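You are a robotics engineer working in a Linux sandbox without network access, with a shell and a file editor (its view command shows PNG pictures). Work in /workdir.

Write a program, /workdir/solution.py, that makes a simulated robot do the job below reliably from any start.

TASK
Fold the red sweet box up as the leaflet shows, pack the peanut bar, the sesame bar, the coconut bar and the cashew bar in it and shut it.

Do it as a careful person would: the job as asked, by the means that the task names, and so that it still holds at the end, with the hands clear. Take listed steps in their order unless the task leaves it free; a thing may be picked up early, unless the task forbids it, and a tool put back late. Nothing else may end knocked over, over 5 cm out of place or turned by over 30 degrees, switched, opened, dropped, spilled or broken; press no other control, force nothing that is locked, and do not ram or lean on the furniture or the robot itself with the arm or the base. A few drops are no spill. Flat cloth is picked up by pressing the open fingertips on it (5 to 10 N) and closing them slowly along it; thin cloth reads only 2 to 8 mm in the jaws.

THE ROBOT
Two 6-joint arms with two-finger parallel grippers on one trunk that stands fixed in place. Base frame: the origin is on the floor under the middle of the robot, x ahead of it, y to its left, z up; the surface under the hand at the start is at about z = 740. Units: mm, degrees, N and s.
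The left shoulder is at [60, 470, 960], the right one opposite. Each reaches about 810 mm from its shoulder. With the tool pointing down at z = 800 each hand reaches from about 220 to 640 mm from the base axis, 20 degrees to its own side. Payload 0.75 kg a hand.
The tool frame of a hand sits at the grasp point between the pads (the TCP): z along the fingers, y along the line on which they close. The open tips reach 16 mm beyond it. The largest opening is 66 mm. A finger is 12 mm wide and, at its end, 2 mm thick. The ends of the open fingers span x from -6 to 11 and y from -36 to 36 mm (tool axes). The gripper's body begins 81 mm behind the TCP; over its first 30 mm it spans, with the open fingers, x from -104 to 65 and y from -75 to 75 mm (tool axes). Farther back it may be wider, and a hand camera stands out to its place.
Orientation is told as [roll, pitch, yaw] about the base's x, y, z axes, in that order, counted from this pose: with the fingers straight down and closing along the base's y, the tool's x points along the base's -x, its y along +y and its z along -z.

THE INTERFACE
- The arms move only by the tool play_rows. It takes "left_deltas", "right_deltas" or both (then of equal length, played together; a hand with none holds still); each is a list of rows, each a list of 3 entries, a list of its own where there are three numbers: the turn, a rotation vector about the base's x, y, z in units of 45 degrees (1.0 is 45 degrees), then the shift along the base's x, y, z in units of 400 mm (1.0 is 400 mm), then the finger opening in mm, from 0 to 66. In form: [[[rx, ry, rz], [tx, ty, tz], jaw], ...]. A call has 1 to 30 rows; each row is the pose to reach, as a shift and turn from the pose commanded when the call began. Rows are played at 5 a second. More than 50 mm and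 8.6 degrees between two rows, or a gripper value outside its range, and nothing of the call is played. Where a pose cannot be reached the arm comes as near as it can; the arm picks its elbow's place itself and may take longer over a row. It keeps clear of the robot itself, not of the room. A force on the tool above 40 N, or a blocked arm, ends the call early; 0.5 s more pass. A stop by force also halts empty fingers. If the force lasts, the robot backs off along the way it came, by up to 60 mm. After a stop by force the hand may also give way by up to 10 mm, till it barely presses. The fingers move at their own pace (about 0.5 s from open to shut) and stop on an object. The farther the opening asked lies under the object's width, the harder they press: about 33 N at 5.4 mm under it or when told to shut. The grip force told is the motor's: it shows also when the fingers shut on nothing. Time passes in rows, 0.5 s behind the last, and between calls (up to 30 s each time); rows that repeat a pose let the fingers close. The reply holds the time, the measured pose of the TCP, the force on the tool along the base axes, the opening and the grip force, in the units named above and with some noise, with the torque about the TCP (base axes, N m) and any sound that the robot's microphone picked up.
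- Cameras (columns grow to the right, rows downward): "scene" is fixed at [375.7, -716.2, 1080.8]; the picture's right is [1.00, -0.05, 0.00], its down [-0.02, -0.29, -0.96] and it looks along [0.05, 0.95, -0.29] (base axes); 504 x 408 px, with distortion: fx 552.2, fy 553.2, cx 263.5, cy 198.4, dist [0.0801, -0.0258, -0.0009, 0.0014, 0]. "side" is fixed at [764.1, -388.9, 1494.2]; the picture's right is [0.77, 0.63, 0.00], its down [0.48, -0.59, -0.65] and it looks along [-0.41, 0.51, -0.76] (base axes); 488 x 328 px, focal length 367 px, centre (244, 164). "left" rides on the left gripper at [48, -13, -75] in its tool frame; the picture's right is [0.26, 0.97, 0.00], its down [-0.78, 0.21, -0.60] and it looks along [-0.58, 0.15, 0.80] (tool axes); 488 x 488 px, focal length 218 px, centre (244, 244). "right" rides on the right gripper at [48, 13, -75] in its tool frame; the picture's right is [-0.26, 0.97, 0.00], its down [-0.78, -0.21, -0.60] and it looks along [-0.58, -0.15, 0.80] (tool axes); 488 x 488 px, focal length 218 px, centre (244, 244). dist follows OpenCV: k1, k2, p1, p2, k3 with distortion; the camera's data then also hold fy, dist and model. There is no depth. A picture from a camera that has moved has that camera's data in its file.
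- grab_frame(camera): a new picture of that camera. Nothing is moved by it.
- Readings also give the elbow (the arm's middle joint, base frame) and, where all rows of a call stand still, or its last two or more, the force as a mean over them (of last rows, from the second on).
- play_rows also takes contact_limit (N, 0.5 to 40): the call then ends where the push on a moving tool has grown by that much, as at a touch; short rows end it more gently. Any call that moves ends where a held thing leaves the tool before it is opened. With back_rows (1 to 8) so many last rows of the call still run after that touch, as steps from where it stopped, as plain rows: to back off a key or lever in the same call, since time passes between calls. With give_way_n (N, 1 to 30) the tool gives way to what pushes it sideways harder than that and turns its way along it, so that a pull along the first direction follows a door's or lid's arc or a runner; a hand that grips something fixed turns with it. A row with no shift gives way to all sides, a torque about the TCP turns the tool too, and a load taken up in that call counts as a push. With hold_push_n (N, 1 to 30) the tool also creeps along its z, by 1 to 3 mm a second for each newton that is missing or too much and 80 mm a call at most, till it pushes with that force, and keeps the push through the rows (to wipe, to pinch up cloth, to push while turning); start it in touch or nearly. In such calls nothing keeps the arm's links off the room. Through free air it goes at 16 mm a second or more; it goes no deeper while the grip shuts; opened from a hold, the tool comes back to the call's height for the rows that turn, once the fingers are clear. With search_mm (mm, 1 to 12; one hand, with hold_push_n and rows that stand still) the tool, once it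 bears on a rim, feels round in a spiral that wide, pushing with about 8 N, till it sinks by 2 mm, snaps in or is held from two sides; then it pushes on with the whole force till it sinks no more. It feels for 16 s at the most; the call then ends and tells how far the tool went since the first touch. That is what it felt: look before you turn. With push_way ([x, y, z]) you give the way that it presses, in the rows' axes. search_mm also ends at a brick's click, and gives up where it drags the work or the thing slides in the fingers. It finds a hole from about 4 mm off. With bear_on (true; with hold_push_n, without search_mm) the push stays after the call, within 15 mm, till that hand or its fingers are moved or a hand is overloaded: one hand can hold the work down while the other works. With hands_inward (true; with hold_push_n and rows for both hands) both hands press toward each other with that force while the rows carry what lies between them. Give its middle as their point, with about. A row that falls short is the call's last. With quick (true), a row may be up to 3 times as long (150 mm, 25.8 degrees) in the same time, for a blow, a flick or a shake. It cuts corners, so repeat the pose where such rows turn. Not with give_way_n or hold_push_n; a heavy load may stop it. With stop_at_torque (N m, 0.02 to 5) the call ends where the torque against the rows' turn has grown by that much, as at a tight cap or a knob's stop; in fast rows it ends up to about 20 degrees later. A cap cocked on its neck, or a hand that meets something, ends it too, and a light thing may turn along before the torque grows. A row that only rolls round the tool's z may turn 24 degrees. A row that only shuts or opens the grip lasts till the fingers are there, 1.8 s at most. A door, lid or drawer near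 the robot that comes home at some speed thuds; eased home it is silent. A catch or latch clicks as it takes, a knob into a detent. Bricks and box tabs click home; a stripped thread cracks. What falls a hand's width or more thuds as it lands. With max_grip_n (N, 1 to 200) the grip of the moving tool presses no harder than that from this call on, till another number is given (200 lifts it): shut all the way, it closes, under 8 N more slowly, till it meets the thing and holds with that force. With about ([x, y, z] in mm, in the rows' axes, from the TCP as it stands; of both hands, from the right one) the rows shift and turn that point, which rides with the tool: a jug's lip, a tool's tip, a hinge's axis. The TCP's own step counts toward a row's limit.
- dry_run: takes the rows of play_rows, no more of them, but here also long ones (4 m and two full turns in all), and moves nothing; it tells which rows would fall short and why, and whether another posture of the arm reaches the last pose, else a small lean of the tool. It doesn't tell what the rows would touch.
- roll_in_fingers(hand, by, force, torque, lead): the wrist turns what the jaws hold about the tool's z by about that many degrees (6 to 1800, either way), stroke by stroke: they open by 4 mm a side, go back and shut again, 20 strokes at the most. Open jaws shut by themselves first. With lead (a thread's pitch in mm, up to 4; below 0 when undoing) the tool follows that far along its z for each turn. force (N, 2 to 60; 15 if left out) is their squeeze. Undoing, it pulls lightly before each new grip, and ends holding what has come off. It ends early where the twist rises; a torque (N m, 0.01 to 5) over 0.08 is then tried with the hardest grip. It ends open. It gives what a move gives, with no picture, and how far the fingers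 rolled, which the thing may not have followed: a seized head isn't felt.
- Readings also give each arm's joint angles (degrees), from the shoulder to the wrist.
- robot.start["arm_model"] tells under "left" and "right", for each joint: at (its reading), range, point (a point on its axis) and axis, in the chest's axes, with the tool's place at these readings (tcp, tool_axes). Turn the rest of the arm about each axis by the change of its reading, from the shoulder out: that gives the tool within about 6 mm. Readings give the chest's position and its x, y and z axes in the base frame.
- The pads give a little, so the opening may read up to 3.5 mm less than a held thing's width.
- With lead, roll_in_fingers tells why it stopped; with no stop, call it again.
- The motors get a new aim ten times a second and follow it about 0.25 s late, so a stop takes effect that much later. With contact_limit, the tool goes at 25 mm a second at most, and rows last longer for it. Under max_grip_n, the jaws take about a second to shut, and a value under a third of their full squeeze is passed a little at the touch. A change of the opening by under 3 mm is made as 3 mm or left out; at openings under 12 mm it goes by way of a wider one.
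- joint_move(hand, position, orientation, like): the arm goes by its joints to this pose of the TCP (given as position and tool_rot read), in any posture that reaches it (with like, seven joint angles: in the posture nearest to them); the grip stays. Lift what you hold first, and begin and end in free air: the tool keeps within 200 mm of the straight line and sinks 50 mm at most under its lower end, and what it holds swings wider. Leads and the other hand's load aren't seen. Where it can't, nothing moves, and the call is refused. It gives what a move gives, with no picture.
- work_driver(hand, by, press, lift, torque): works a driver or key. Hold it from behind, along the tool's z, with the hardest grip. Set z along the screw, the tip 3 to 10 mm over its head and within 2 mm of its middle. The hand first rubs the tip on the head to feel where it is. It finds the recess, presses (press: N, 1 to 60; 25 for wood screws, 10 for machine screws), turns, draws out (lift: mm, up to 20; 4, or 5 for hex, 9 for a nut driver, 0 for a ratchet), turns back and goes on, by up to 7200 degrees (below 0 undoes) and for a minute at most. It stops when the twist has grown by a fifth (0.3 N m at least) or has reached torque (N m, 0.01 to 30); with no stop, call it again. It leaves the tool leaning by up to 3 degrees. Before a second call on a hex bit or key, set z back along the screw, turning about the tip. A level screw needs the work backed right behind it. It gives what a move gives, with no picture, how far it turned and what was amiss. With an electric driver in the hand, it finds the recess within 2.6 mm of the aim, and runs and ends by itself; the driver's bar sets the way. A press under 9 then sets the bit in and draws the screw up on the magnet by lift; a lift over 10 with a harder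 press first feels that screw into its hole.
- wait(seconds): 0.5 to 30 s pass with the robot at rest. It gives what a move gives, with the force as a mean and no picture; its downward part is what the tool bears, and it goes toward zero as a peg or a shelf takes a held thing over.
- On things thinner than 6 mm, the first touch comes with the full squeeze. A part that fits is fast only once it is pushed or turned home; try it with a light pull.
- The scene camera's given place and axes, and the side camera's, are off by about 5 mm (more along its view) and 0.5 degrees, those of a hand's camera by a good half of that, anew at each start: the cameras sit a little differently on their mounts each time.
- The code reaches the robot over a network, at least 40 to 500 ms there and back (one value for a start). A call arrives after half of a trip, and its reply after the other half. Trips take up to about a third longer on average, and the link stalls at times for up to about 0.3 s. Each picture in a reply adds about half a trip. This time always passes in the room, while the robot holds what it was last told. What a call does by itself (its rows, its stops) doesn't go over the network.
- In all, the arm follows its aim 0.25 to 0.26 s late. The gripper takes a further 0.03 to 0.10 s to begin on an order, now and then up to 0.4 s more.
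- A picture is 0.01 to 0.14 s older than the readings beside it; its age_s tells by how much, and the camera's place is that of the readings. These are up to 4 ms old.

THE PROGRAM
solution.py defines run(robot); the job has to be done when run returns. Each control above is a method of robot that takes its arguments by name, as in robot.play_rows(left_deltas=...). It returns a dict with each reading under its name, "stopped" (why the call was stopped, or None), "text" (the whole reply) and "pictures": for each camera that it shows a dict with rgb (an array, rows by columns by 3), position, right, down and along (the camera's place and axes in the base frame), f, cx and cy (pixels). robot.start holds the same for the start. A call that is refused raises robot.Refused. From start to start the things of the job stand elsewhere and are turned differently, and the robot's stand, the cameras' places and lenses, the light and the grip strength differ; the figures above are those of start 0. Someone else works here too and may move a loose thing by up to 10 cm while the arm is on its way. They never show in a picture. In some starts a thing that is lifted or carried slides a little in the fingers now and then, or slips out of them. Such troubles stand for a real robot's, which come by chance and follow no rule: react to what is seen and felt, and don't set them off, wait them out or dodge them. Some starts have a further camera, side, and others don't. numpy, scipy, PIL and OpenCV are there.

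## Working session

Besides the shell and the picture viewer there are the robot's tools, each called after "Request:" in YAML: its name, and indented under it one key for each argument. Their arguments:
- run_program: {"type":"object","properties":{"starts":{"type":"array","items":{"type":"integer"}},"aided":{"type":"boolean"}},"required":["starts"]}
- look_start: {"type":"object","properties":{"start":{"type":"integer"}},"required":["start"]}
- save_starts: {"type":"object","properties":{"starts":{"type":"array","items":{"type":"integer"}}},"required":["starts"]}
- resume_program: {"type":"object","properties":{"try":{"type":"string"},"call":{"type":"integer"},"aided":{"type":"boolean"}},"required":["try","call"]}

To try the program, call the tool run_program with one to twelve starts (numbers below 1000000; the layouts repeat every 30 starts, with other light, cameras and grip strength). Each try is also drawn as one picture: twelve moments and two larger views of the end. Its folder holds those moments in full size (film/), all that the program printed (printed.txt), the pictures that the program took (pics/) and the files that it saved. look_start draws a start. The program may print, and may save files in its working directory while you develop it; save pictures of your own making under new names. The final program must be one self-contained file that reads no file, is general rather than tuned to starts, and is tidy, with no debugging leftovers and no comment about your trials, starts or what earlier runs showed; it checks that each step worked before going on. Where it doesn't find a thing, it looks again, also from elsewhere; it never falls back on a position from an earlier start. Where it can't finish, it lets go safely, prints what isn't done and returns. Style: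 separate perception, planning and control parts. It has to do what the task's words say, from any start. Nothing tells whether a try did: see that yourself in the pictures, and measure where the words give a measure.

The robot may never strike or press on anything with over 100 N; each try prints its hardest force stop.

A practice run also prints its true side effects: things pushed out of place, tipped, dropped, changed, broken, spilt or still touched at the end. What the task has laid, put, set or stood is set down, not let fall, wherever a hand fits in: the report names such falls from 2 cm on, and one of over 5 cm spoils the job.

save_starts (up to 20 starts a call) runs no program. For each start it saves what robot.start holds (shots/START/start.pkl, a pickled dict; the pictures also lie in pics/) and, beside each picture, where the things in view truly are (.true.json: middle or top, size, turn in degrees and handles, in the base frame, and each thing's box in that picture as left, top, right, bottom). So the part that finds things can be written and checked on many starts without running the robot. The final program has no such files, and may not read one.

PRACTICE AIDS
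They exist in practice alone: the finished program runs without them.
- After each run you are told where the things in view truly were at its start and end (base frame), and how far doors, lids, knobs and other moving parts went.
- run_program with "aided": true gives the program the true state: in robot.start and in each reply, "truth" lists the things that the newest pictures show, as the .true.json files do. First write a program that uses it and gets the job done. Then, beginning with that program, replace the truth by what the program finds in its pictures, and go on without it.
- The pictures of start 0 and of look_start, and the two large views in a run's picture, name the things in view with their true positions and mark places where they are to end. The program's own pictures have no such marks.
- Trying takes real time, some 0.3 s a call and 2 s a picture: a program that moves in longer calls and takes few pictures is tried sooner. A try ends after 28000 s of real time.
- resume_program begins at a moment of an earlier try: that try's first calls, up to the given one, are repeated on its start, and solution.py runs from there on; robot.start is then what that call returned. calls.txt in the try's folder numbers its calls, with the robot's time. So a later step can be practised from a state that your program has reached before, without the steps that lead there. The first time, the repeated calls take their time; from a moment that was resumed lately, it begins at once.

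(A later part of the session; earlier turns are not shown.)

```bash
cd /workdir; sed -n 164,215p runs/070_start114/out.txt | cut -c1-420; cat dev/cl.py | head -40; ls runs/070_start114
```

```text
    550 follow  r[165 -31 124] e[-1 -1 -1] p[0 0 0] f[-10   8  -1] g2 front:90 top:90 inner:91 lid:7 flap:61 ls:89 lfe:90 lbe:84 rfe:90 rw:96 box(336,-5,-83)
559 look m538  front:88/89 top:86/88 inner:93/91 back:42/40 lid:4/6 flap:67/61 ls:92/89 lfe:90/90 lbe:84/84 lw:103/98 rs:90/89 rfe:90/90 rbe:85/85 rw:96/96 box(337,-3,-83)/(335,-3,-82) sesa?
=== 17 pack n=559 t=1174 cpu=61
559 >> move_bar peanut bar
    573 follow  r[  3 -60   9] e[0 0 0] p[ 0  0 -2] f[ 1 -2  6] g34 front:89 top:88 inner:91 back:40 lid:6 lbe:84 rs:89 rfe:90 rbe:85 rw:96 box(335,-3,-82)
579 look m432  front:88/89 top:86/88 inner:93/91 back:42/40 lid:4/6 flap:66/61 ls:92 lfe:90/90 lbe:85/84 lw:102/98 rs:92/89 rfe:90/90 rbe:86/85 rw:100/96 box(338,-4,-83)/(335,-3,-82) sesa?
579 >> move_bar sesame bar
  !slip 586
PRINT Trouble in move_bar: the sesame bar slipped from the fingers
591 look m371  front:88/89 top:86/88 inner:93/91 back:42/40 lid:3/6 flap:65/61 ls:92/89 lfe:90/90 lbe:85 lw:102/98 rs:91/89 rfe:90/90 rbe:86 rw:100/96 box(338,-4,-83)/(335,-3,-82) sesa!9mm,30deg,tilt90 sesa?
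608 survey {'pean': (279, -12, 743, -82), 'sesa': (501, -399, 750, 60), 'coco': (544, 128, 740, 149), 'cash': (235, 202, 740, 0)}
   fallen sesa [ 501 -399  758] y60 p0 r-90 / [ 500 -399  757] y61 t90
608 >> move_bar sesame bar
   611 hover right open 35.0 sesa [ 501 -398  758] y60 p0 r-90 / [ 500 -399  757] y61 t90
    621 follow  r[  0 -18  19] e[-1  1  2] p[ 0  0 -2] f[10 -8  9] g16 front:89 top:88 inner:91 back:40 ls:89 lfe:90 lbe:84 rs:89 rfe:90 rbe:85 box(335,-3,-82)
629 look m436  front:87/89 top:86/88 inner:93/91 back:42/40 lid:4/6 flap:65/61 ls:93 lfe:90/90 lbe:86/84 lw:105/98! rs:92/89 rfe:90/90 rbe:86/85 rw:99/96 box(338,-3,-83)/(335,-3,-82) sesa!2mm,0deg,tilt90 sesa?
642 survey {'pean': (279, -12, 743, -82), 'sesa': (315, -7, 751, 97), 'coco': (544, 128, 740, 149), 'cash': (235, 202, 740, 0)}
   fallen sesa [315  -7 759] y97 p1 r-69 / [319  -8 760] y97 t90
642 >> move_bar coconut bar
    654 follow  l[-3 19  7] e[-2 -2 -3] p[ 0  0 -2] f[-10  -5   7] g34 front:89 top:88 inner:91 back:40 ls:89 lfe:90 lbe:84 rs:89 rfe:90 rbe:85 box(335,-3,-82)
660 look m439  front:88/89 top:85/88 inner:93/91 back:40/40 lid:7/6 flap:64/61 ls:92/89 lfe:90/90 lbe:86/84 lw:107/98! rs:93 rfe:90/90 rbe:86/85 rw:99/96 box(337,-5,-83)/(335,-3,-82) sesa!7mm,0deg,tilt90
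660 >> move_bar cashew bar
    679 follow  l[ 2 62  9] e[-1  0 -1] p[ 0  0 -2] f[3 2 8] g34 front:89 top:88 inner:91 back:40 flap:61 ls:89 lfe:90 lbe:84 lw:98 rfe:90 box(335,-3,-82)
685 look m426  front:88/89 top:85/88 inner:93/91 back:40/40 lid:6/6 flap:64/61 ls:92/89 lfe:90/90 lbe:86/84 lw:107/98! rs:91 rfe:90/90 rbe:86 rw:99/96 box(339,-4,-83)/(337,-2,-83) sesa!10mm,1deg,tilt90
=== 18 shut n=685 t=1425 cpu=110
685 >> shut_lid 0
    694 follow  r[ 38 -15  82] e[-3 -1  3] p[-2  0  0] f[0 1 5] g66 front:91 top:90 inner:90 back:91 lid:30 ls:89 lfe:91 lw:98 rbe:90 rw:96 box(337,-2,-83)
    695 drive1  r[ 29 -15  69] e[ 2  0 -1] p[-2  0 -2] f[ 5 -3 -3] g54 front:91 top:90 inner:90 back:91 lid:50 flap:61 ls:89 lfe:91 lw:98 rbe:90 box(337,-2,-83)
    696 dwell  r[ 29 -14  70] e[1 0 0] p[-2  0 -2] f[ 2  0 -2] g54 front:91 top:90 inner:90 back:91 lid:50 flap:61 ls:89 lfe:91 lw:98 rbe:90 box(337,-2,-83)
701 look m285  front:88/89 top:85/89 inner:93/90 back:78/91! lid:62/47! flap:67/61! ls:93 lfe:90/90 lbe:86/90 lw:107/98! rs:91/89 rfe:90 rbe:86/90 rw:99/96 box(340,-1,-83)/(337,1,-82) sesa!9mm,2deg,tilt90 pean? coco? cash?
    708 drive4  l[-47   0  88] e[-1  0 -1] p[3 0 0] f[-1  1  3] g0 r[ 22 -18  69] e[-4 -3  1] p[ 1  0 -2] f[ 2 -6  7] g55 front:89 top:89 inner:90 back:87 lid:61 flap:87 lfe:90 lbe:89 rbe:89 rw:96 box(337,2,-82)
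    712 drive4  l[-43   0  77] e[0 1 0] p[0 0 0] f[-7 -4  5] g0 r[ 26 -12  66] e[1 2 1] p[-1  0 -4] f[ 3 -1 -2] g55 front:89 top:89 inner:90 back:82 lid:68 flap:100 lfe:90 lbe:89 rbe:89 rw:96 box(338,1,-83)
    716 drive4  l[-45  -2  65] e[-1 -2 -2] p[5 0 1] f[-6 -2  0] g0 r[ 21 -14  65] e[-2  1  3] p[-3  0 -6] f[1 2 0] g52 front:89 top:89 inner:90 back:84 lid:71 flap:104 lfe:90 rfe:90 rbe:89 rw:96 box(338,1,-83)
    720 drive4  l[-46  -1  53] e[ 0 -2 -1] p[3 0 1] f[-3  0  2] g0 r[ 18 -14  58] e[-2  1  2] p[-2  0 -6] f[ 2 -1  8] g52 front:89 top:89 inner:90 back:85 lid:78 flap:107 lfe:90 rfe:90 rbe:89 rw:95 box(338,1,-83)
    722 drive2  l[-49  -1  47] e[ 0 -1 -1] p[2 0 1] f[-1  0  4] g0 r[ 18 -14  54] e[-1  1  1] p[-1  0 -3] f[ 6 -5  4] g52 front:89 top:89 inner:90 back:86 lid:82 flap:100 lfe:90 rfe:90 rbe:89 rw:95 box(339,-1,-83)
728 look m227  front:88/89 top:85/89 inner:93/90 back:87/86 lid:83/83 flap:92/91 ls:93 lfe:90 lbe:86/89 lw:107 rs:92/89 rfe:90 rbe:86/89 rw:99/95 box(342,-2,-83)/(339,-1,-83) sesa!11mm,2deg,tilt90 pean? sesa? coco? cash?
    734 drive2  l[-41   0  62] e[ 1 -1  0] p[-1  0  0] f[-1 -1  2] g0 r[ 17 -15  52] e[-2 -1  1] p[-1  0 -2] f[-6  5 -3] g52 front:89 top:89 inner:90 back:86 lid:85 flap:91 lfe:90 rfe:90 rbe:89 rw:95 box(339,-1,-83)
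  FORCED held up
    736 follow  r[ 28 -13  71] e[1 2 1] p[0 0 0] f[-1  1  3] g55 front:89 top:89 inner:90 back:86 lid:85 flap:91 lbe:89 rs:89 rbe:89 rw:95 box(338,-1,-83)
PRINT Trouble in shut_lid: the lid does not go down
744 look m665  front:88/89 top:86/89 inner:93/90 back:86/86 lid:85/85 flap:79/91! ls:94/89 lfe:90/90 lbe:86/89 lw:107/97! rs:95/89! rfe:90/90 rbe:87/89 rw:99/95 box(341,-1,-83)/(338,-1,-83) sesa!10mm,2deg,tilt90 pean? sesa? coco? cash?
753 look+ m573  front:89/89 top:86/89 inner:93/90 back:86/86 lid:85/85 flap:58/91! ls:94 lfe:90/90 lbe:86/89 lw:107/97! rs:95/89! rfe:90/90 rbe:87/89 rw:99/95 box(341,-1,-83)/(338,-1,-83) sesa!10mm,2deg,tilt90 pean? sesa? coco? cash?
753 >> press_lid 1
    760 drive1  l[-42   0  63] e[-1 -1  0] p[0 0 0] f[1 1 4] g0 front:89 top:89 inner:90 lid:85 flap:91 ls:89 lfe:90 lw:97 rfe:90 rw:95 box(338,-1,-83)
    761 drive1  l[-42   0  54] e[0 0 1] p[0 0 0] f[-1  0  5] g0 front:89 top:89 inner:90 lid:88 flap:89 ls:89 lfe:90 lw:97 rfe:90 rw:95 box(338,-1,-83)
    762 drive1  l[-42   0  47] e[-1 -1 -1] p[ 1  0 -1] f[0 0 5] g0 front:89 top:89 inner:90 lid:92 flap:87 ls:89 lfe:90 lw:97 rfe:90 rw:95 box(338,-1,-83)
    763 drive1  l[-42   0  43] e[ 0 -1  0] p[1 0 0] f[-1  0  5] g0 front:89 top:89 inner:90 lid:94 flap:86 ls:89 lfe:90 lw:97 rfe:90 rw:95 box(338,-1,-83)
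    764 dwell  l[-42   0  42] e[-1 -1 -1] p[1 0 0] f[-1  0  3] g0 front:89 top:89 inner:90 lid:94 flap:85 ls:89 lfe:90 lw:97 rfe:90 rw:95 box(338,-1,-83)
770 look m370  front:90/89 top:86/89 inner:93/90 back:88/87 lid:92/94 flap:88/85 ls:94/89 lfe:90/90 lbe:86/89 lw:107/97! rs:95 rfe:90/90 rbe:87/89 rw:99/95 box(341,-2,-83)/(338,-1,-83) sesa!10mm,2deg,tilt90 pean? sesa? coco? cash?
PRINT The box is folded, packed and shut.
END n=770 t=1570 cpu=123
"""python3 dev/cl.py run from to : the readings after each call"""
exec(open('/workdir/dev/util.py').read())
np.set_printoptions(precision=0,suppress=True,linewidth=220)
def unplain(o):
    if isinstance(o,tuple) and len(o)==3 and isinstance(o[0],str) and o[0]=='@':
        C=globals()[o[1]]; x=C.__new__(C); x.__dict__.update(unplain(o[2])); return x
    if isinstance(o,dict): return {k:unplain(v) for k,v in o.items()}
    if isinstance(o,list): return [unplain(v) for v in o]
    return o
d=glob.glob(f'/workdir/runs/{sys.argv[1]}*')[0]; f=open(d+'/calls.pkl','rb'); lo,hi=map(int,sys.argv[2:4]); ABS='abs' in sys.argv
cks=sorted(int(os.path.basename(c)[:-3]) for c in glob.glob(d+'/*.ck'))
while True:
    try: r=pickle.load(f)
    except EOFError: break
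    if lo<=r['n']<=hi:
        W=unplain(pickle.load(open(f"{d}/{max([c for c in cks if c<=r['n']] or cks[:1])}.ck",'rb')))['rig']['world']; B=FLAT if ABS else W.box; s=''
        for h,a in r['arms'].items():
            p,R=W.tool(h,a['q']); pr,_=W.chains[h].pose(a['q']); s+=f" {h[0]}{'*' if h in r['hands'] else ' '}{B.local(p+R@TIP)} tilt{np.arccos(-R[2,2])/DEG:.0f} cmd{(a['command'][0]-pr)@B.R} f{a['force']@B.R} g{a['gap']:.0f}"
        print(r['n'],s,(r['stopped'] or '')[:60])
102.ck
119.ck
143.ck
165.ck
183.ck
201.ck
23.ck
239.ck
276.ck
290.ck
309.ck
329.ck
352.ck
42.ck
427.ck
449.ck
465.ck
483.ck
500.ck
513.ck
535.ck
559.ck
579.ck
608.ck
63.ck
642.ck
660.ck
685.ck
753.ck
85.ck
calls.pkl
calls.txt
clutter23.pkl
clutter608.pkl
clutter642.pkl
film
film.png
out.txt
pics
printed.txt
solution.py
updates.pkl
views.pkl
```

```bash
cd /workdir; sed -n 1,75p runs/070_start116/out.txt | cut -c1-300
```

```text
mirrored True
23 survey {'pean': (360, -265, 740, 163), 'sesa': (470, -355, 740, 124), 'coco': (240, 231, 740, 91), 'cash': (369, 220, 740, 134)}
23 bearings  box(318,-56,17)/(320,-53,17)
  errors [-0.9  0.1 -0.1  3.6 -0.1 -2.3] [-0.2 -0.2  0.3 -0.3  0.7 -2.3]
=== 1 break_edge left n=23 t=47 cpu=6
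23 >> park peanut bar
    37 follow  r[ -54 -266    7] e[-1  1  0] p[ 0  0 -2] f[-4  0  4] g34  box(320,-53,17)
45 look m853  box(318,-56,17)/(320,-53,17)
45 >> park cashew bar
    58 follow  l[148 306   7] e[-1  1  0] p[ 0  0 -2] f[-1  0 11] g34  box(320,-53,17)
64 look m668  box(318,-56,17)/(320,-53,17) pean?
64 >> drag [338. -42.   0.]
82 look m818  box(335,-44,4)/(336,-42,5) pean?
82 >> break_edge left 0
    95 follow  l[ -2 136  20] e[-3  0 -1] p[  0 -16  -5] f[-5 30  6] g66 ls:30 box(337,-41,5)
    96 dwell  l[ -2 136  20] e[-2 -1  0] p[  0 -16  -5] f[-3 23  6] g66 ls:31 box(337,-41,5)
105 look m817  ls:14/14 box(334,-46,4)/(335,-43,4) pean?
=== 2 break_edge right n=105 t=216 cpu=14
105 >> break_edge right 0
    121 follow  r[   0 -138   20] e[-1 -1 -1] p[ 0 16 -5] f[ -7 -24   5] g66 ls:14 rs:27 box(336,-43,4)
    122 dwell  r[   0 -137   20] e[ 0 -1 -1] p[ 0 16 -5] f[ -3 -20   6] g66 ls:14 rs:28 box(336,-43,5)
131 look m766  ls:13/14 rs:12/13 box(333,-43,4)/(334,-40,4) pean?
=== 3 raise_side right n=131 t=279 cpu=15
131 >> raise_side right 0
    141 follow  r[ -1 -78  21] e[-1  0  0] p[ 0  4 -5] f[-15 -20  21] g66 ls:14 rs:144 rfe:-17 rbe:-17 box(334,-41,4)
    142 dwell  r[  0 -76  17] e[-1  2 -4] p[ 0  4 -5] f[ -5 -11  10] g66 ls:14 rs:153 rfe:-52 rbe:-52 box(335,-40,5)
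    143 follow  r[   0 -114   26] e[-1  1 -4] p[0 0 0] f[ 8  5 -7] g66 ls:14 rs:90 rfe:-27 rbe:-27 box(335,-40,5)
152 look m891  ls:13/14 rs:88/90 rfe:-27/-27 rbe:-25/-27 box(333,-40,4)/(333,-38,4) pean?
=== 4 raise_side left n=152 t=335 cpu=18
152 >> raise_side left 0
  !call 158 stopped in row 11 (right hand): the force on the tool passed its limit at 40 N (the readin []
PRINT Trouble in raise_side: stopped in row 11 (right hand): the force on the tool passed its limit at 40 N (the readings are from after the stop); the commanded pose is now the measured one
168 look m846  ls:13/14 rs:89/90 rfe:-27/-27 rbe:-26/-27 box(331,-43,4)/(331,-41,4)
177 look+ m903  ls:13/14 rs:92/90 rfe:-27/-27 rbe:-27/-27 box(331,-43,4)/(331,-41,4)
177 >> raise_side left 0
    187 follow  l[-2 79 21] e[-3  1  0] p[ 0 -4 -5] f[-8 18 18] g66 ls:141 lfe:-12 lbe:-12 rs:90 rfe:-27 rbe:-27 box(332,-40,4)
    188 dwell  l[-2 77 19] e[-3 -1 -2] p[ 0 -4 -5] f[-4 11 11] g66 ls:146 lfe:-28 lbe:-28 rs:90 rfe:-27 rbe:-27 box(332,-40,4)
    189 follow  l[  0 116  29] e[0 1 0] p[0 0 0] f[ 7 -8 -8] g66 ls:86 lfe:-12 lbe:-12 rs:90 rfe:-27 rbe:-27 box(332,-40,4)
198 look m935  ls:85/86 lfe:-12/-12 lbe:-11/-12 rs:93/90 rfe:-27/-27 rbe:-27/-27 box(330,-45,4)/(330,-42,4) pean?
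=== 5 fold_ears left n=198 t=445 cpu=25
198 >> fold_ears left 0
    211 follow  l[-33  82  23] e[ 3  1 -1] p[0 0 1] f[  5 -12 -10] g2 r[ 27 -20   7] e[3 3 3] p[  0   0 -17] f[-4 -4 28] g0 ls:84 lfe:136 lbe:-12 rs:90 rfe:-27 rbe:-27 box(332,-39,5)
    212 dwell  l[-32  83  23] e[ 3  2 -1] p[0 0 1] f[  4  -7 -10] g2 r[ 27 -19   7] e[3 4 3] p[  0   0 -17] f[-2 -3 26] g0 ls:84 lfe:136 lbe:-12 rs:90 rfe:-27 rbe:-27 box(332,-38,5)
    213 follow  l[-63  73  23] e[ 2  1 -2] p[0 0 1] f[ 4 -9 -7] g2 r[ 27 -19   7] e[3 4 3] p[  0   0 -17] f[-3 -3 27] g0 ls:85 lfe:80 rs:90 rfe:-27 rbe:-27 box(332,-38,5)
    227 follow  l[38 83 24] e[ 2  2 -1] p[0 0 1] f[  7 -12  -3] g2 r[-22 -21   7] e[2 3 3] p[  0   0 -17] f[ -7 -10  31] g0 ls:87 lfe:80 lbe:134 rs:90 rfe:-27 rbe:-27 box(331,-39,5)
    228 dwell  l[38 83 24] e[ 2  2 -1] p[0 0 1] f[ 4 -7 -5] g2 r[-22 -20   6] e[2 3 3] p[  0   0 -17] f[-6 -9 31] g0 ls:86 lfe:80 lbe:135 rs:90 rfe:-27 rbe:-27 box(331,-38,5)
    229 follow  l[66 75 24] e[ 2  3 -1] p[0 0 1] f[-11  18   3] g2 r[-22 -20   6] e[3 3 3] p[  0   0 -17] f[-5 -9 30] g0 ls:86 lfe:80 lbe:79 rs:90 rfe:-27 box(331,-38,5)
238 look m830  ls:86/86 lfe:81/80 lbe:78/79 rs:94/90 rfe:-27/-27 rbe:-28/-27 box(327,-44,4)/(328,-42,5) sesa!6mm,-1deg,tilt0 pean?
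=== 6 fold_ears right n=238 t=566 cpu=28
238 >> fold_ears right 0
    252 follow  l[27 20  6] e[ 3 -4  2] p[  0   0 -17] f[-2  5 26] g0 r[-55 -72  21] e[-19   6   1] p[0 0 1] f[-2  6 -1] g9 ls:86 lfe:80 lbe:79 rs:93 rfe:95 box(330,-44,4)
    253 dwell  l[29 20  6] e[ 4 -4  3] p[  0   0 -17] f[-1  4 25] g0 r[-54 -71  22] e[-19   7   1] p[0 0 1] f[-3  6 -7] g10 ls:86 lfe:80 lbe:79 rs:93 rfe:94 box(331,-44,3)
    254 follow  l[29 20  6] e[ 5 -4  3] p[  0   0 -17] f[-1  5 27] g0 r[-63 -70  21] e[ 2 -1  1] p[0 0 1] f[ 8 10 -6] g2 ls:86 lfe:80 lbe:79 rs:92 rfe:78 box(332,-44,3)
    269 follow  l[-24  20   6] e[ 1 -3  2] p[  0   0 -17] f[-3  8 30] g0 r[ 39 -80  21] e[ 3 -3  0] p[0 0 1] f[11 10  0] g2 ls:86 lfe:80 lbe:79 rs:93 rfe:55 rbe:136 box(331,-42,4)
    270 dwell  l[-24  20   6] e[ 1 -4  2] p[  0   0 -17] f[-4  8 30] g0 r[ 39 -81  22] e[ 3 -3  1] p[0 0 1] f[ 7  6 -1] g2 ls:86 lfe:80 lbe:79 rs:93 rfe:55 rbe:136 box(331,-42,4)
    271 follow  l[-24  20   6] e[ 1 -3  2] p[  0   0 -17] f[-4  8 29] g0 r[ 66 -73  22] e[ 2 -5  1] p[0 0 1] f[-12 -13   2] g2 ls:86 lfe:80 lbe:79 rs:92 rbe:80 box(331,-42,4)
280 look m842  ls:86/86 lfe:82/80 lbe:79/79 rs:92/91 rfe:57/55 rbe:80/79 box(329,-43,4)/(330,-40,4) pean?
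289 look+ m941  ls:86/86 lfe:82/80 lbe:79/79 rs:92/91 rfe:56/55 rbe:82/79 box(329,-43,4)/(330,-40,4)
289 >> fold_ears right 1
    300 follow  r[-33 -80  22] e[1 0 0] p[0 0 0] f[ 8 11 -8] g2 ls:86 lfe:80 lbe:79 rs:92 rfe:140 rbe:79 box(330,-41,4)
    301 dwell  r[-33 -81  22] e[ 1 -1  0] p[0 0 0] f[ 4  6 -8] g2 ls:86 lfe:80 lbe:79 rs:91 rfe:140 rbe:79 box(330,-42,4)
    302 follow  r[-63 -69  22] e[ 1 -1  0] p[0 0 1] f[ 4  5 -4] g2 ls:86 lfe:80 lbe:79 rs:91 rfe:83 rbe:79 box(330,-42,4)
311 look m805  ls:86/86 lfe:81/80 lbe:80/79 rs:91/91 rfe:83/82 rbe:81/79 box(327,-41,3)/(329,-39,3) pean?
=== 7 tip_base  n=311 t=779 cpu=34
311 >> carry [376.  25. -83.]
    319 follow  r[-48  56  26] e[0 1 1] p[0 0 0] f[ -7 -14   1] g2 lfe:80 rs:90 rfe:82 rbe:79 box(377,30,-83) TILT1
327 look m888  ls:89 lfe:81/80 lbe:79/79 rs:94/90 rfe:84/82 rbe:80/79 box(377,27,-83)/(377,30,-83) pean?
327 >> tip_base 0
    338 follow  r[   0 -101   65] e[-1 -1 -1] p[0 0 1] f[ 23 -13  -1] g2 front:33 ls:86 lfe:80 rs:90 rfe:86 rbe:79 box(376,39,-83) TILT33
    339 dwell  r[   0 -100   65] e[-1 -1 -1] p[0 0 1] f[16 -9 -1] g2 front:33 ls:86 lfe:80 rs:92 rfe:88 rbe:79 box(376,39,-83) TILT33
    341 follow  r[ 25 -98  23] e[0 2 1] p[0 0 0] f[-9  6 -1] g2 front:16 top:1 lfe:80 rs:92 rfe:88 rbe:79 box(380,30,-82) TILT1
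349 look m664  front:17/16 ls:89 lfe:81/80 lbe:79/79 rs:95/91 rfe:84/83 rbe:80/79 box(379,27,-82)/(380,30,-82) pean?
=== 8 crease_inner_wall  n=349 t=874 cpu=38
349 >> crease_inner_wall 0
    359 follow  l[-107    0   54] e[3 0 0] p[0 0 0] f[5 2 1] g4 front:19 top:4 inner:4 back:11 lfe:80 lbe:79 rfe:83 rbe:79 box(380,30,-82) TILT11
```

```bash
cd /workdir; cat src/60_folds.py
```

```text
class Folds(Moves):
    """The actions on the box.  Card springs back, so each crease is bent too far and held for a while.

    From the front wall on, the box lies with its front to the left hand and its lid to the right hand.
    """

    def drag(self, place):
        """Slide the flat blank towards a place under two fingertips, turning it by 50 degrees at most."""
        path = [self.box] + [step for step in slide_path(self.box, place) if abs(step.yaw - self.box.yaw) <= 50]
        paths = {}
        for hand in HANDS:
            u, v = outermost_spot(path, SIGN[hand])
            self.press(hand, u, v, tilt=20, force=6)
            spots = [step.at(u, v, CARD + 1) for step in path]
            paths[hand] = [self.rig.goal(hand).but(at=b, push=2.5 * unit(b - a + 1e-6) - 6 * UP)
                           for a, b in zip(spots, spots[1:])]
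        self.rig.move(paths, 12, free=False)
        self.world.assume(path[-1])
        self.let_go()

    def carry(self, place):
        """Take the box by its right side, unless that is close to the robot's stand, and slide it to a place."""
        hand = "right" if self.box.at(0, -101.5)[0] > STAND_FRONT + 37 else "left"
        s, path = SIGN[hand], [self.box, *slide_path(self.box, place)]
        side, R = hand + " side", leaning(90, s * 90)
        grip = self.handy(hand, lambda k: on_panel(path[int(k)], side, 0, s * 124, CARD / 2, R), 0, len(path) - 1)
        self.pinch(hand, grip(0))
        self.follow(hand, [grip(k).shifted(2 * UP) for k in range(1, len(path))], step=15)
        self.world.assume(path[-1])
        self.leave(hand, jaw=30)

    def break_edge(self, hand, more):
        """Push on the edge of a side with a pad and roll the side a little way off the table."""
        s, force = SIGN[hand], 17 + 2 * more
        self.press(OTHER[hand], 0, -s * 55, tilt=30, force=24)
        box = self.box

        def grip(reach, angle, tilt, push=0, lift=0):
            inward, up = vec(0, -s * cosd(angle), -sind(angle)), vec(0, -s * sind(angle), cosd(angle))
            return Pose(box.at(0, s * 101.5, 0.8) - box.R @ inward * reach, box.R @ leaning(tilt, s * 90), 66,
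                        pad(s, 66), box.R @ (inward * push + up * lift))

        self.approach(hand, grip(52, 0, 8).shifted(8 * UP))
        self.rig.move({hand: grip(47, 0, 5)}, 3, within=0.6)
        stages = (0, 2, -1), (8, -4, 2), (16, -7, 3), (24, -11, 3), (30, -13, 3)
        self.follow(hand, [grip(46, 0, 4, 0, -3), grip(41, 0, 4, 6, -3)]
                    + [grip(41, angle, tilt, force, lift) for angle, tilt, lift in stages], step=3)
        self.dwell()
        self.rig.move({hand: [grip(43, 26, -9), grip(62, 22, 5)]}, 6)
        self.suppose({hand + " side": 14})
        self.let_go()

    def raise_side(self, hand, more):
        """Put one fingertip under the side's raised edge and push the side over."""
        s, side, to = SIGN[hand], hand + " side", 142 + 5 * more
        self.press(OTHER[hand], 0, -s * 10, tilt=30)
        box = self.box
        outward = s * box.R[:, 1]
        poses = [scooping(box, side, (0, s * 142.7), outward, a, depth=np.interp(a, (14, 45, 80), (6, 7, 11)),
                          force=7.5 * np.sqrt(a / to)) for a in [box[side], *angles(box[side], to)]]
        under = poses[0].but(push=(0, 0, 0))
        under = under.shifted(-min(5, under.at[2] - TABLE - 3) * UP)
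        self.approach(hand, under.shifted(12 * outward), back=20, within=0.7)
        self.follow(hand, [under] + poses, step=4)
        self.dwell()
        self.follow(hand, [pose.but(push=(0, 0, 0)) for pose in poses[::-1] if pose.at[2] > TABLE + 12][:11], step=12)
        self.suppose({side: 87, hand + " front ear": -15, hand + " back ear": -15})
        self.leave(hand)
        self.leave(OTHER[hand])

    def swing(self, hand, panel, grip, to, opening=26.0, step=6.0):
        """Pinch a panel, bend it to this angle and bring it back to where it will stay; grip(angle) gives the pose."""
        start, stays = self.box[panel], 0.63 * (to - 10)
        self.pinch(hand, grip(start), opening)
        self.follow(hand, [grip(a) for a in angles(start, to)], step)
        self.dwell()
        self.follow(hand, [grip(a) for a in angles(to, stays)], step)
        self.suppose({panel: stays})
        self.leave(hand, jaw=opening - 2)

    def fold_ears(self, hand, more):
        s = SIGN[hand]
        for end, ear in ((-1, hand + " front ear"), (1, hand + " back ear")):
            if self.box[ear] < 62:
                self.press(OTHER[hand], -end * 25, -s * 24, yaw=-s * 90)
                box, R = self.box, leaning(90, s * 90) @ turn((0, 0, 90 - 90 * end))
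                self.swing(hand, ear, lambda a: on_panel(box.folded({ear: a}), ear, end * 91, s * 123, CARD / 2, R,
                                                         push=1.5 * sind(a) * UP), 136 + 4 * more)
        self.leave(OTHER[hand])

    def tip_base(self, more):
        """Hold the front wall down and tip the base up by its right side, so that the front's edge leaves the table."""
        self.press("left", -88, 0)
        box, by = self.box, 33 + 4 * more
        pivot, axis = box.pivots[INDEX["front"]], -box.hinges[INDEX["front"]]
        grip = on_panel(box, "right side", 25, -122, CARD / 2, leaning(90, -90))
        grip = grip.turned(grip.at, -axis * by / 2)
        self.pinch("right", grip)
        poses = [grip.turned(pivot, axis * a).but(push=UP * 2 * a / by) for a in np.linspace(0, by, 6)]
        self.follow("right", poses)
        self.dwell()
        self.leave("left", back=60)
        self.follow("right", poses[::-1])
        self.suppose({"front": 16})
        self.leave("right", jaw=30)

    def crease_inner_wall(self, more):
        """Scoop the inner wall up, pinch it and bend it in while its crease is pressed on the table."""
        self.press("right", 88, 0, tilt=38, force=20)
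        box = self.box
        along, curl = box.R[:, 0], max(0, box["curl"])
        rise = max(0, 46 - box["front"] - curl) / 30

        def pinching(state, push=(0, 0, 0)):
            return on_panel(state, "inner", -124, 0, CARD / 2, leaning(90, 180, 90), push=push)

        def grip(front, curl, push=(0, 0, 0)):
            return pinching(box.folded({"front": front, "top": 0, "inner": curl}), push)

        def lifted(share):
            """All four creases between the holding hand and the lifted edge give a little."""
            share *= rise
            bent = box.folded({"front": box["front"] + 5 * share, "top": 8 * share, "inner": curl + 8 * share})
            return bent.tipped("back", 9 * share)

        def under(share, depth, jaw=30):
            R = pinching(lifted(1)).R
            return Pose(lifted(share).at(-148.5, 0, 0, "inner") + depth * R[:, 2], R, jaw, pad(-np.sign(R[2, 1]), jaw))

        if rise > 0.25:
            first = under(0, 10)
            first = first.shifted(-min(4, first.at[2] - TABLE - 3) * UP)
            self.approach("left", first.shifted(-16 * along), back=20)
            self.follow("left", [first, under(0.1, 13), under(0.6, 20)]
                        + [under(1, 24.5, jaw) for jaw in (30, 20, 10, 3)] + [pinching(lifted(1))] * 3, step=5)
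        else:
            self.pinch("left", pinching(lifted(1)), 30)
        stages = (25, 25, 6, 4), (4, 48, 12, 6), (2, 80, 16, 6), (2, 126 + 4 * more, 18, 5)
        self.follow("left", [grip(f, c, -down * UP - out * along) for f, c, down, out in stages if c > curl], step=5)
        self.dwell()
        self.follow("left", [grip(20, 100, -4 * UP), grip(48, 76, 4 * along - 2 * UP)], step=5)
        self.dwell(4)
        self.follow("left", [grip(26, 72)])
        self.suppose({"front": 24, "top": 16, "inner": 54})
        self.leave("left", jaw=30)

    def raise_front(self, more):
        """Push the front wall up against the ears with one fingertip."""
        self.press("right", 5, 0, force=22)
        box = self.box
        along = box.R[:, 0]

        def under(front, depth):
            return hooking(box, box.folded({"front": front}).at(-103.7 + depth, 0, 0, "front"), 180, 45, 66,
                           push=-UP * max(0, front - 45) / 12)

        first, force = under(box["front"], 8).shifted(-3 * UP), 3 * along
        self.approach("left", first.shifted(-18 * along), back=20)
        self.follow("left", [first], step=5)
        for front in (45, 60, 75, 87 + 2 * more):
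            force = self.drive("left", under(front, 10), along, force + along)
        self.dwell()
        self.follow("left", [under(70, 10), under(45, 10).shifted(-5 * along)], step=8)
        self.suppose({"front": 53})
        self.leave("left")

    def roll_inner_wall(self):
        """Hold the front wall upright with one fingertip and roll the inner wall down with the other."""
        self.press("right", 46, 30, tilt=38, force=22)
        box = self.box
        along, start = box.R[:, 0], min(box["curl"], 130)

        def state(front, curl):
            top = np.interp(curl, (60, 110, 180), (18, 28, 68))
            return box.folded({"front": front, "top": top, "inner": curl - top})

        def under(front, tilt):
            return hooking(box, state(front, start).at(-89.7, 60, 0, "front"), 180, tilt, 66, push=-2 * UP)

        def grip(curl, steeper=0):
            folded, deeper = state(np.interp(curl, (130, 175), (86, 90)), curl), np.interp(curl, (110, 160), (0, 7))
            outside = folded.at(-89.7 + deeper, 60, 0, "front")
            span = (folded.at(-130.4 - deeper, 60, 0, "inner") - outside) @ box.R
            tilt = np.clip(np.arctan2(span[2], span[0]) / DEG + steeper, 0, 62)
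            return hooking(box, outside, 180, tilt, np.linalg.norm(span))

        first, force = under(box["front"], 46), 2 * along
        self.approach("left", first.shifted(-8 * along), back=20)
        self.follow("left", [first], step=4)
        for front, tilt in ((65, 48), (78, 53), (86, 57)):
            if front > box["front"] or front == 86:
                force = self.drive("left", under(front, tilt), along, force + along)
        force = force - 2 * UP
        self.follow("left", [grip(start, 4).but(push=force)] * 3)
        for curl, forward, up in ((start + 8, -1, -1), (92, -1, -1), (104, -1, -1), (116, 0, -1), (130, 0, -1),
                                  (145, 1, -1), (160, 1, 0), (170, 1, 0), (179.5, 0, 1)):
            if curl >= start + 8:
                force = self.drive("left", grip(curl), [along, UP], force + forward * along + up * UP)
        self.follow("left", [self.rig.goal("left").but(jaw=0)] * 4)
        self.suppose({"front": 90, "top": 58, "inner": 120})

    def press_top(self):
        """Set the right fingertips on the top of the doubled front wall."""
        top = Pose(self.box.at(-58, -46, 48.5), self.box.R @ leaning(18, -80, 180))
        self.approach("right", top.shifted(6 * UP), via=self.box.R @ vec(80, 0, 15))
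        self.follow("right", [top.but(push=-4 * UP)], step=3)
        return top

    def lock_front(self, more):
        """Double the front wall over the ears, and press its top down until the tabs click into the base."""
        rig = self.rig
        if self.box["front"] < 82:
            self.roll_inner_wall()
            grip = rig.goal("left")
            grip = grip.but(at=rig.pose("left", grip.point).at, push=-8 * UP)
            self.follow("left", [grip])
            self.leave("right")
            self.look()
            top = self.press_top()
            for force, squeeze in ((13, 20), (18, 12), (22, 8), (26, 5)):
                rig.move({"right": [top.but(push=-force * UP)] * 2, "left": grip.but(push=-12 * UP)}, 3, free=False,
                         max_grip_n=squeeze)
                self.dwell(1)
            self.leave("left", jaw=30)
        else:
            top = self.press_top()
        self.suppose({"front": 89, "top": 86, "inner": 93})
        for force in (16, 21, 26, 29):
            heard = rig.clicked
            self.hold_front(70)
            rig.move({hand: rig.goal(hand).but(push=-force * UP) for hand in HANDS}, 3, free=False)
            self.dwell(1.5)
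            if heard:
                break
        rig.move({"right": [top.shifted(shift) for shift in (4 * UP, 14 * UP, self.box.R @ vec(90, 0, 25))]}, 20)
        self.leave("left")

    def hold_base(self):
        self.press("left", 10, 45, tilt=27, force=22)

    def raise_back(self, more):
        """Tip the box to get a finger under the flap, then pull the lid up by it so that the back wall bends."""
        box = self.box
        along, flat = box.R[:, 0], box.at(251.2, 0, 0, "flap")[2] < TABLE + 15

        def grip(back, lid, pull=0, lag=0):
            folded = box.folded({"back": back, "lid": lid, "flap": -lag})
            pose = on_panel(folded, "flap", 231, -35, CARD / 2, leaning(90, 0, 90))
            return pose.but(push=-pull * pose.R[:, 2])

        def under(back, lid, depth, tilt, jaw=44):
            pose = hooking(box, box.folded({"back": back, "lid": lid}).at(251.2, -35, 0, "flap"), 0, tilt, jaw)
            return pose.backed(-depth)

        if flat:
            wall = Pose(box.at(-59.2, 0, 22), box.R @ leaning(0, 180, 90))
            self.pinch("left", wall, 30)
            self.follow("left", [wall.turned(box.at(-64, 0, 0), -box.R[:, 1] * a).but(push=-2 * UP)
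                                 for a in (3, 6.5 + more)])
            first = hooking(box, box.at(240, -35, 6), 0, 44, 66)
        else:
            self.hold_base()
            first = under(box["back"], box["lid"], 14, 44, 66).shifted(-8 * UP)
        self.approach("right", first.shifted(26 * along), back=20)
        self.follow("right", [first, first.shifted(10 * UP)], step=8)
        if flat:
            self.leave("left", jaw=30)
            self.hold_base()
        back = max(23, box["back"] + 5)
        lifting = [under(*stage) for stage in ((9, 7, 16, 48, 56), (16, 10, 19, 54)) if stage[0] > box["back"] + 5]
        closing = [under(back, 13, 20, 54, jaw) for jaw in (44, 30, 18, 8)] + [grip(back, 13)] * 3
        pulling = [grip(*stage) for stage in ((38, 16, 6, 6), (54, 19, 8, 12), (72, 20, 8, 16), (86, 19, 7, 18))]
        self.follow("right", lifting + closing, step=8)
        self.follow("right", pulling, step=12)
        self.dwell()
        self.follow("right", [grip(70, 14, 0, 8), grip(50, 9)], step=15)
        self.suppose({"back": 47, "lid": 6})
        self.leave("right", jaw=30)

    def fold_wing(self, side, more):
        self.hold_base()
        box, s, wing = self.box, SIGN[side], side + " wing"
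        grip = self.handy("right", lambda a: on_panel(box.folded({wing: a}), wing, 190, s * 120, CARD / 2,
                                                      leaning(90, s * 10, s * 10 + 90)), box[wing], 118)
        self.swing("right", wing, grip, 118 + 3 * more, 24)

    def double_wing(self, side, more):
        """Squeeze a wing nearly flat on the lid, so that it stays square to it."""
        self.hold_base()
        box, wing, to = self.box, side + " wing", min(176, 165 + 5 * more)
        grip = self.handy("right", lambda a: straddling(box, side, a), box[wing], to)
        across = box.R[:, 1]
        force = -3 * SIGN[side] * across
        self.approach("right", grip(box[wing] - 20), back=35)
        for angle in (110, 135, 152, to):
            force = self.drive("right", grip(angle), across, force, most=12)
        self.dwell()
        self.follow("right", [grip(120), grip(85)], step=8)
        self.suppose({wing: 95})
        self.leave("right", jaw=56)

    def hold_front(self, v=40):
        self.press("left", -50, v, 44.5, tilt=48, force=20, toward=self.box.yaw + 180, yaw=self.box.yaw + 90)

    def fold_flap(self, more):
        self.hold_front()
        box, to = self.box, 105 + 4 * more

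        def grip(angle):
            folded = box.folded({"back": box["back"] - 7 * angle / to, "flap": angle})
            return on_panel(folded, "flap", 229, -30, CARD / 2, leaning(90, 0, 90))

        self.swing("right", "flap", grip, to, 28, step=10)
        self.suppose({"back": box["back"] - 6})
        self.leave("left")

    def lid_grip(self, box, slope, back=86):
        """The right hand with one fingertip on the back wall and one on the lid, which is level at slope 90."""
        folded = box.folded({"back": back, "lid": slope - back + 90})
        on_lid = folded.at(150.4, -15, 0, "lid")
        span = (on_lid - folded.at(93.4, -15, 0, "back")) @ box.R
        return hooking(box, on_lid, 0, np.arctan2(span[2], -span[0]) / DEG, np.linalg.norm(span), upper=True)

    def lower_lid(self):
        """Push the lid over, swing a finger behind the back wall and bring the lid half down; returns the force."""
        self.hold_front()
        box = self.box
        along, outside, raised = box.R[:, 0], -box.axes[INDEX["lid"]][:, 2], box["back"] + box["lid"]

        def touch(back, lid):
            reach = np.interp(back + lid, (50, 68, 94, 116), (88, 82, 66, 54))
            tilt = np.interp(back + lid, (50, 68, 94, 116), (76, 68, 58, 48))
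            on_lid = box.folded({"back": back, "lid": lid}).at(103.4 + reach, -15, 0, "lid")
            return hooking(box, on_lid, 0, tilt, 0, upper=True)

        self.approach("right", touch(box["back"], box["lid"]).shifted(10 * outside), back=40)
        self.follow("right", [touch(*stage) for stage in ((58, 9), (79, 13), (82, 30)) if sum(stage) > raised + 8]
                    + [hooking(box, box.at(41, -15, 79), 0, tilt, jaw, upper=True, push=-3 * along)
                       for tilt, jaw in ((36, 0), (34, 30), (34, 66), (34, 66), (52, 66))], step=10)
        force = self.drive("right", self.lid_grip(box, 55), [along, UP], -2 * along - 3 * UP, most=10)
        self.suppose({"back": 86, "lid": 59})
        self.dwell(4)
        self.leave("left", back=60)
        return force

    def tuck_flap(self, force, more):
        """Bend the flap in with the left fingertip while the lid comes down, till it is behind the front wall."""
        rig, box = self.rig, self.box
        along, fold = box.R[:, 0], 110 + 4 * more

        def guide(slope, flap):
            folded = box.folded({"back": 86, "lid": slope + 4, "flap": flap})
            reach, tilt = np.interp(slope, (74, 78), (239, 237)), np.interp(slope + flap, (60, 110), (12, 48))
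            return Pose(folded.at(reach, 0, -1, "flap"), box.R @ leaning(tilt, 180, 90))

        self.approach("left", guide(box["slope"], box["flap"]).shifted(-6 * box.axes[INDEX["flap"]][:, 2]), back=35)
        forces = {"left": np.zeros(3), "right": force}
        for slope, flap, added in ((55, 25, 0), (56, 52, 0), (58, 82, 4), (62, fold - 5, 2), (67, fold, 1),
                                   (74, fold, 0), (78, fold - 6, 0)):
            if flap > box["flap"] + 10:
                forces = {"left": forces["left"] + added * along,
                          "right": (forces["right"] @ along - 0.7 * added) * along - 2 * UP}
                poses = {"left": guide(slope, flap), "right": self.lid_grip(box, slope)}
                forces = self.drive_hands(poses, [along, UP], forces, most=13)
                if self.held_up("left"):
                    raise Trouble("the flap is caught on the front wall")
        out = rig.goal("left").but(push=(0, 0, 0)).shifted(-14 * along)
        rig.move({"left": [out, out.backed(30)], "right": self.lid_grip(box, 81).but(push=force)}, 7, free=False)
        self.suppose({"back": 86, "lid": 85, "flap": 92})
        self.leave("left")

    def press_lid(self, more, force=(0, 0, 0)):
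        """Press the lid home, with the right hand too if that holds it, and take the hands off."""
        rig, box = self.rig, self.box
        hands = HANDS if "right" in rig.holds else HANDS[:1]
        top = Pose(box.at(-42, 0, 76), box.R @ leaning(40, 180, 90))
        forces = {"left": np.zeros(3), "right": vec(*force)}
        self.approach("left", top)
        for stages in (((63, 81, 86),), ((54, 84, 87), (48, 86, 89), (44.5 - more, 88, 90))):
            for height, slope, back in stages:
                poses = top.but(at=box.at(-42, 0, height)), self.lid_grip(box, slope, back)
                forces = self.drive_hands(dict(zip(hands, poses)), [box.R[:, 0], UP], forces, most=10)
            if self.held_up("left"):
                raise Trouble("the lid does not go down")
        self.dwell()
        self.suppose({"back": 89, "lid": 92, "flap": 88})
        if "right" in hands:
            self.leave("right", jaw=min(66, rig.goal("right").jaw + 6), back=25)
            rig.move({"right": rig.goal("right").shifted(80 * box.R[:, 0] + 50 * UP)})
        self.leave("left", back=70)

    def reopen_lid(self):
        """Take the left hand out of the lid's way and let the lid rise under the right hand."""
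        self.suppose({"back": 52, "lid": 48, "flap": 62})
        if self.box.local(self.rig.pose("left").at)[0] > -100:
            self.leave("left", back=70)
        self.follow("right", [self.lid_grip(self.box, slope) for slope in (70, 55)])
        self.leave("right", jaw=66, back=100)

    def shut_lid(self, more):
        """Lower the lid, tuck the flap in and press the lid home; if that fails, let the lid rise again."""
        force = self.lower_lid()
        try:
            self.look(("lid", "flap"))
            self.tuck_flap(force, more)
            self.look(("lid",))
            if more < 2 and not flap_tucked(self.box, self.rig.view("left")):
                raise Trouble("the flap is not behind the front wall")
            self.press_lid(more, force)
        except SETBACKS:
            self.reopen_lid()
            raise
```

```bash
cd /workdir; python3 dev/cl.py 070_start116 150 160; sed -n 150,162p runs/070_start116/calls.txt | cut -c1-250
```

```text
153  l [ 13. 202. 152.] tilt30 cmd[ 1. -2.  8.] f[ 1. -0.  1.] g66 r*[ -2. -23.  35.] tilt30 cmd[ 6.  2. 14.] f[ 3.  3. -2.] g0 
156  l [ 13. 202. 152.] tilt30 cmd[ 2. -2.  8.] f[ 1. -1.  0.] g66 r*[  2. -11.  10.] tilt30 cmd[ 5.  4. 14.] f[ 3.  3. -2.] g0 
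157  l [ 13. 202. 152.] tilt30 cmd[ 2. -2.  8.] f[ 1. -0.  0.] g66 r*[  2. -10.   4.] tilt30 cmd[ -7.  -6. -13.] f[-0. -4. 24.] g0 
158  l*[ -0. 135.  25.] tilt44 cmd[  2. -12.   9.] f[-0. -1.  1.] g66 r [  2. -10.   4.] tilt30 cmd[ -8.  -6. -14.] f[1. 1. 1.] g0 stopped in row 11 (right hand): the force on the tool passed
159  l [ -1. 135.  25.] tilt44 cmd[ 2. -3.  7.] f[ 0. -1.  1.] g66 r*[  2. -11.   4.] tilt30 cmd[-9. -7. -6.] f[ 9.  7. 13.] g0 
160  l*[ -2. 168.  56.] tilt44 cmd[ 4. -3.  8.] f[ 0. -0. -1.] g66 r [  2. -11.   4.] tilt30 cmd[-9. -7. -6.] f[ 7.  6. 12.] g0 
150 335.1 s grab_frame
151 335.9 s grab_frame
152 336.7 s grab_frame
153 342.6 s play_rows
154 343.2 s grab_frame
155 343.9 s grab_frame
156 346.2 s play_rows
157 348.8 s play_rows
158 352.0 s play_rows
159 354.2 s play_rows
160 357.2 s play_rows
161 360.7 s play_rows
162 361.2 s grab_frame
```

```bash
cd /workdir; cat src/50_skills.py
```

```text
# ======================================================================== skills

class Moves:
    """What the hands do at every step: travel, look, hold down, pinch, let go."""

    def __init__(self, rig):
        self.rig, self.world = rig, rig.world
        self.bars, self.seen, self.cluttered, self.tried = {}, set(), None, []

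    @property
    def box(self):
        return self.world.box

    def room(self, hand=None, but=None):
        """What is in the way, but for one bar; for a given hand that includes the other arm."""
        clouds = [bar.outline() for name, bar in self.bars.items() if name != but]
        return Room(self.box, np.vstack(clouds + [self.rig.bulk(OTHER[hand]) if hand else BALL]))

    def suppose(self, angles):
        """Note what an action should have made of these creases, until they are seen."""
        for name, angle in angles.items():
            self.world.expect(name, angle, 7)

    def dwell(self, seconds=7.0):
        """Give a crease the time to take its set."""
        self.rig.call(self.rig.robot.wait, seconds=seconds)

    def way(self, hand, pose, near):
        """A free way to near, from where a hand can go on to pose."""
        rig, other = self.rig, OTHER[hand]
        if hand in rig.holds:
            self.leave(hand)
        if other not in rig.holds and apart(rig.goal(other), pose) < 45:
            aside = max((vantage(self.box, other).shifted(vec(0, SIGN[other] * y, 0)) for y in range(0, 330, 80)),
                        key=lambda place: min(60, apart(place, pose)))
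            rig.move({other: route(self.world, other, rig.goal(other), aside, self.room(other))}, 45, 8)
        return route(self.world, hand, rig.goal(hand), near, self.room(hand))

    def travel(self, hand, pose, within=None):
        if hand in self.rig.holds or self.rig.goal(hand).off(pose) > 12 or within:
            self.rig.move({hand: self.way(hand, pose, pose)}, 45, 8, within=within)

    def approach(self, hand, pose, back=30.0, via=None, within=1.0):
        """Go to a pose at the box, the last stretch along the fingers or from a shift via.

        Unless the other hand holds the box, first make sure from there that it has not been moved.
        """
        near = pose.backed(back) if via is None else pose.shifted(via)
        way = self.way(hand, pose, near)
        if not self.rig.holds:
            self.rig.move({hand: way}, 45, 8)
            if displaced(self.box, [self.rig.view(hand), self.rig.view("scene")]):
                raise Trouble("the box has been moved")
            way = []
        last = pose.toward(near, 8 / np.linalg.norm(near.at - pose.at))
        self.rig.move({hand: way + [last, pose]}, 40, 8, within=within)

    def handy(self, hand, grip, *span):
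        """grip(value) gives poses over a span of values; returns it with the hand the easier way round."""
        room = self.room(hand if OTHER[hand] in self.rig.holds else None)
        return max(grip, lambda value: grip(value).flipped(),
                   key=lambda g: ease(self.world, hand, [g(value) for value in np.linspace(*span, 7)], room))

    def follow(self, hand, poses, step=6.0):
        self.rig.move({hand: poses}, step, 5, free=False)

    def drive_hands(self, poses, ways, forces, most=15.0):
        """Go to poses against creases, adding to the force where a hand lags along these ways; returns the forces."""
        rig, ways, forces, lags = self.rig, np.atleast_2d(ways), dict(forces), {}
        for _ in range(4):
            rig.move({h: [pose.but(push=pose.push + forces[h])] * 2 for h, pose in poses.items()}, 4, 5, free=False)
            for hand, pose in poses.items():
                lag = ways @ (pose.at - rig.pose(hand, pose.point).at)
                gain, lags[hand] = 0.9 if lag @ lags.get(hand, lag) > 0 else 0.5, lag
                force = forces[hand] + gain * np.linalg.solve(ways @ rig.arms[hand].give(pose.at) @ ways.T, lag) @ ways
                forces[hand] = force * min(1, most / (np.linalg.norm(force) + 1e-6))
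            if max(map(np.linalg.norm, lags.values())) < 2.3:
                break
        return forces

    def drive(self, hand, pose, ways, force, most=15.0):
        return self.drive_hands({hand: pose}, ways, {hand: force}, most)[hand]

    def held_up(self, hand):
        """Whether something keeps a hand well above where it was told to be."""
        goal = self.rig.goal(hand)
        return self.rig.pose(hand, goal.point).at[2] > goal.at[2] + 5.5

    def press(self, hand, u, v, w=CARD + 1, tilt=35.0, force=18.0, toward=None, yaw=0.0):
        """Hold the card down with the shut fingertips, the wrist leaning to the hand's own side."""
        touch = Pose(self.box.at(u, v, w), leaning(tilt, SIGN[hand] * 90 if toward is None else toward, yaw))
        if hand not in self.rig.holds or self.rig.holds[hand].off(touch) > 10:
            self.approach(hand, touch.shifted(6 * UP), within=2)
            self.rig.move({hand: [touch, touch.but(push=-force * UP)]}, 4, free=False)

    def pinch(self, hand, grip, opening=26.0):
        self.approach(hand, grip.but(jaw=opening, push=(0, 0, 0)), back=35)
        self.rig.move({hand: [grip] * 3}, free=False)

    def leave(self, hand, jaw=None, back=45.0):
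        """Stop pushing, open if asked, and draw back along the fingers."""
        here = self.rig.goal(hand)
        poses = [here.shifted(-0.2 * here.push).but(push=(0, 0, 0), load=None)]
        if jaw is not None:
            poses += [poses[0].but(jaw=jaw)] * 3
        self.rig.move({hand: poses + [poses[-1].backed(back)]}, 15, max_grip_n=200)

    def let_go(self):
        """Free both hands from wherever they are at the work; one that cannot draw back far stays near."""
        for hand in sorted(HANDS, key=lambda h: self.rig.goal(h).push[2], reverse=True):
            arm = self.rig.arms[hand]
            if hand in self.rig.holds or self.room().clearance(self.rig.pose(hand).outline()) < 12:
                jaw = min(66, arm.gap + 18) if arm.gap > 1 else None
                for back in (45, 20, 0):
                    with suppress(Trouble):
                        self.leave(hand, jaw, back)
                        break

    def stand_back(self):
        self.let_go()
        for hand in HANDS:
            self.travel(hand, vantage(self.box, hand))

    def look(self, creases=(), thorough=False):
        """Find the box, its angles at these creases, and the bars, by the fixed camera and the free hands' cameras."""
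        rig = self.rig
        hands = [hand for hand in HANDS if hand not in rig.holds]
        views = [rig.view(hand) for hand in hands if rig.goal(hand).off(vantage(self.box, hand)) > 60]
        for second in (True, False)[not thorough:]:
            for hand in hands:
                self.travel(hand, vantage(self.box, hand, second))
            views += [rig.view(hand) for hand in hands]
        views.append(rig.view("scene"))
        if self.world.update(views, list(creases)) >= 60:
            self.track_bars(views)
        elif thorough:
            raise Trouble("the box cannot be seen")
        else:
            self.look(creases, thorough=True)

    def track_bars(self, views):
        found = {name: find_bar(self.box, views, name, bar, 0.5) for name, bar in self.bars.items()}
        self.seen = {name for name, bar in found.items() if bar and bar.off(self.bars[name]) < 170}
        self.bars.update({name: found[name] for name in self.seen})

    def overhead(self, x, y):
        """Pictures of both hands from high above the two halves of the table."""
        for hand, s in SIGN.items():
            self.travel(hand, Pose((x, self.box.p[1] + s * y, TABLE + 210), DOWNWARD, 66))
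        return [self.rig.view(hand) for hand in HANDS]

    def survey(self, views=None):
        """Find the bars and the bare table from above, looking from further places while a bar is missing."""
        if not views:
            views = self.overhead(430, 230) + self.overhead(300, 230) + self.overhead(280, 110)
            views.append(self.rig.view("scene"))
        fallen = [name for name, bar in self.bars.items() if bar.fallen]
        for further in ((), (480, 300), (370, 120)):
            views += self.overhead(*further) if further else []
            for view in views:
                self.world.place(view)
            finders = {name: find_fallen_bar if name in fallen else find_bar for name in HUES}
            found = {name: find(self.box, views, name, self.bars.get(name)) for name, find in finders.items()}
            if all(found.values()):
                break
        self.seen = {name for name in HUES if found[name]}
        self.bars = {name: found[name] or self.bars[name] for name in HUES if found[name] or name in fallen}
        table = lattice(np.arange(170, 640, 4), np.arange(-560, 560, 4), TABLE)
        cluttered = table[~bare_table(views, table, self.box.p[1])]
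        known = cKDTree(np.vstack([self.box.rim(), *(bar.outline() for bar in self.bars.values())]))
        self.cluttered = cluttered[known.query(cluttered)[0] > 16, :2]

    def from_the_sides(self, shift, roll, pitch, yaw):
        """Pictures of both hands from leaning poses on either side of the blank."""
        middle = vec(np.clip(self.box.p[0], 360, 400), self.box.p[1], TABLE)
        for hand, s in SIGN.items():
            self.travel(hand, Pose(middle + vec(1, s, 1) * shift, attitude(-s * roll, pitch, s * yaw), 66))
        return [self.rig.view(hand) for hand in HANDS]

    def get_bearings(self):
        """Find the blank, learn from it where the hands and the cameras truly are, and find the bars."""
        rig, world = self.rig, self.world
        scene, *views = [rig.view(name, rig.robot.start["pictures"][name]) for name in ("scene", *HANDS)]
        for _ in range(4):
            blanks = find_blank([scene, *views])
            world.assume(search_place(blanks[0], [scene]) if blanks else FLAT.moved(370, 0, 0))
            views += self.overhead(300, 230) + self.overhead(430, 230) + self.from_the_sides((-20, 150, 130), 40, 0, 0)
            scene = rig.view("scene")
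            if blanks and not displaced(self.box, [scene]):
                break
            views = [] if blanks else views
        else:
            raise Trouble("the flat red box is not to be seen lying still")
        world.calibrate(blanks, scene, views)
        for pose in (((-30, 130, 90), 20, -15, -35), ((-20, 150, 60), 45, 10, 25)):
            closer, scene = self.from_the_sides(*pose), rig.view("scene")
            if displaced(self.box, [scene, *closer]):
                world.update([scene, *closer], [])
            world.absorb(closer, (16, 10, 6, 3, 3), fingers=True)
        self.survey(views + [scene])
```

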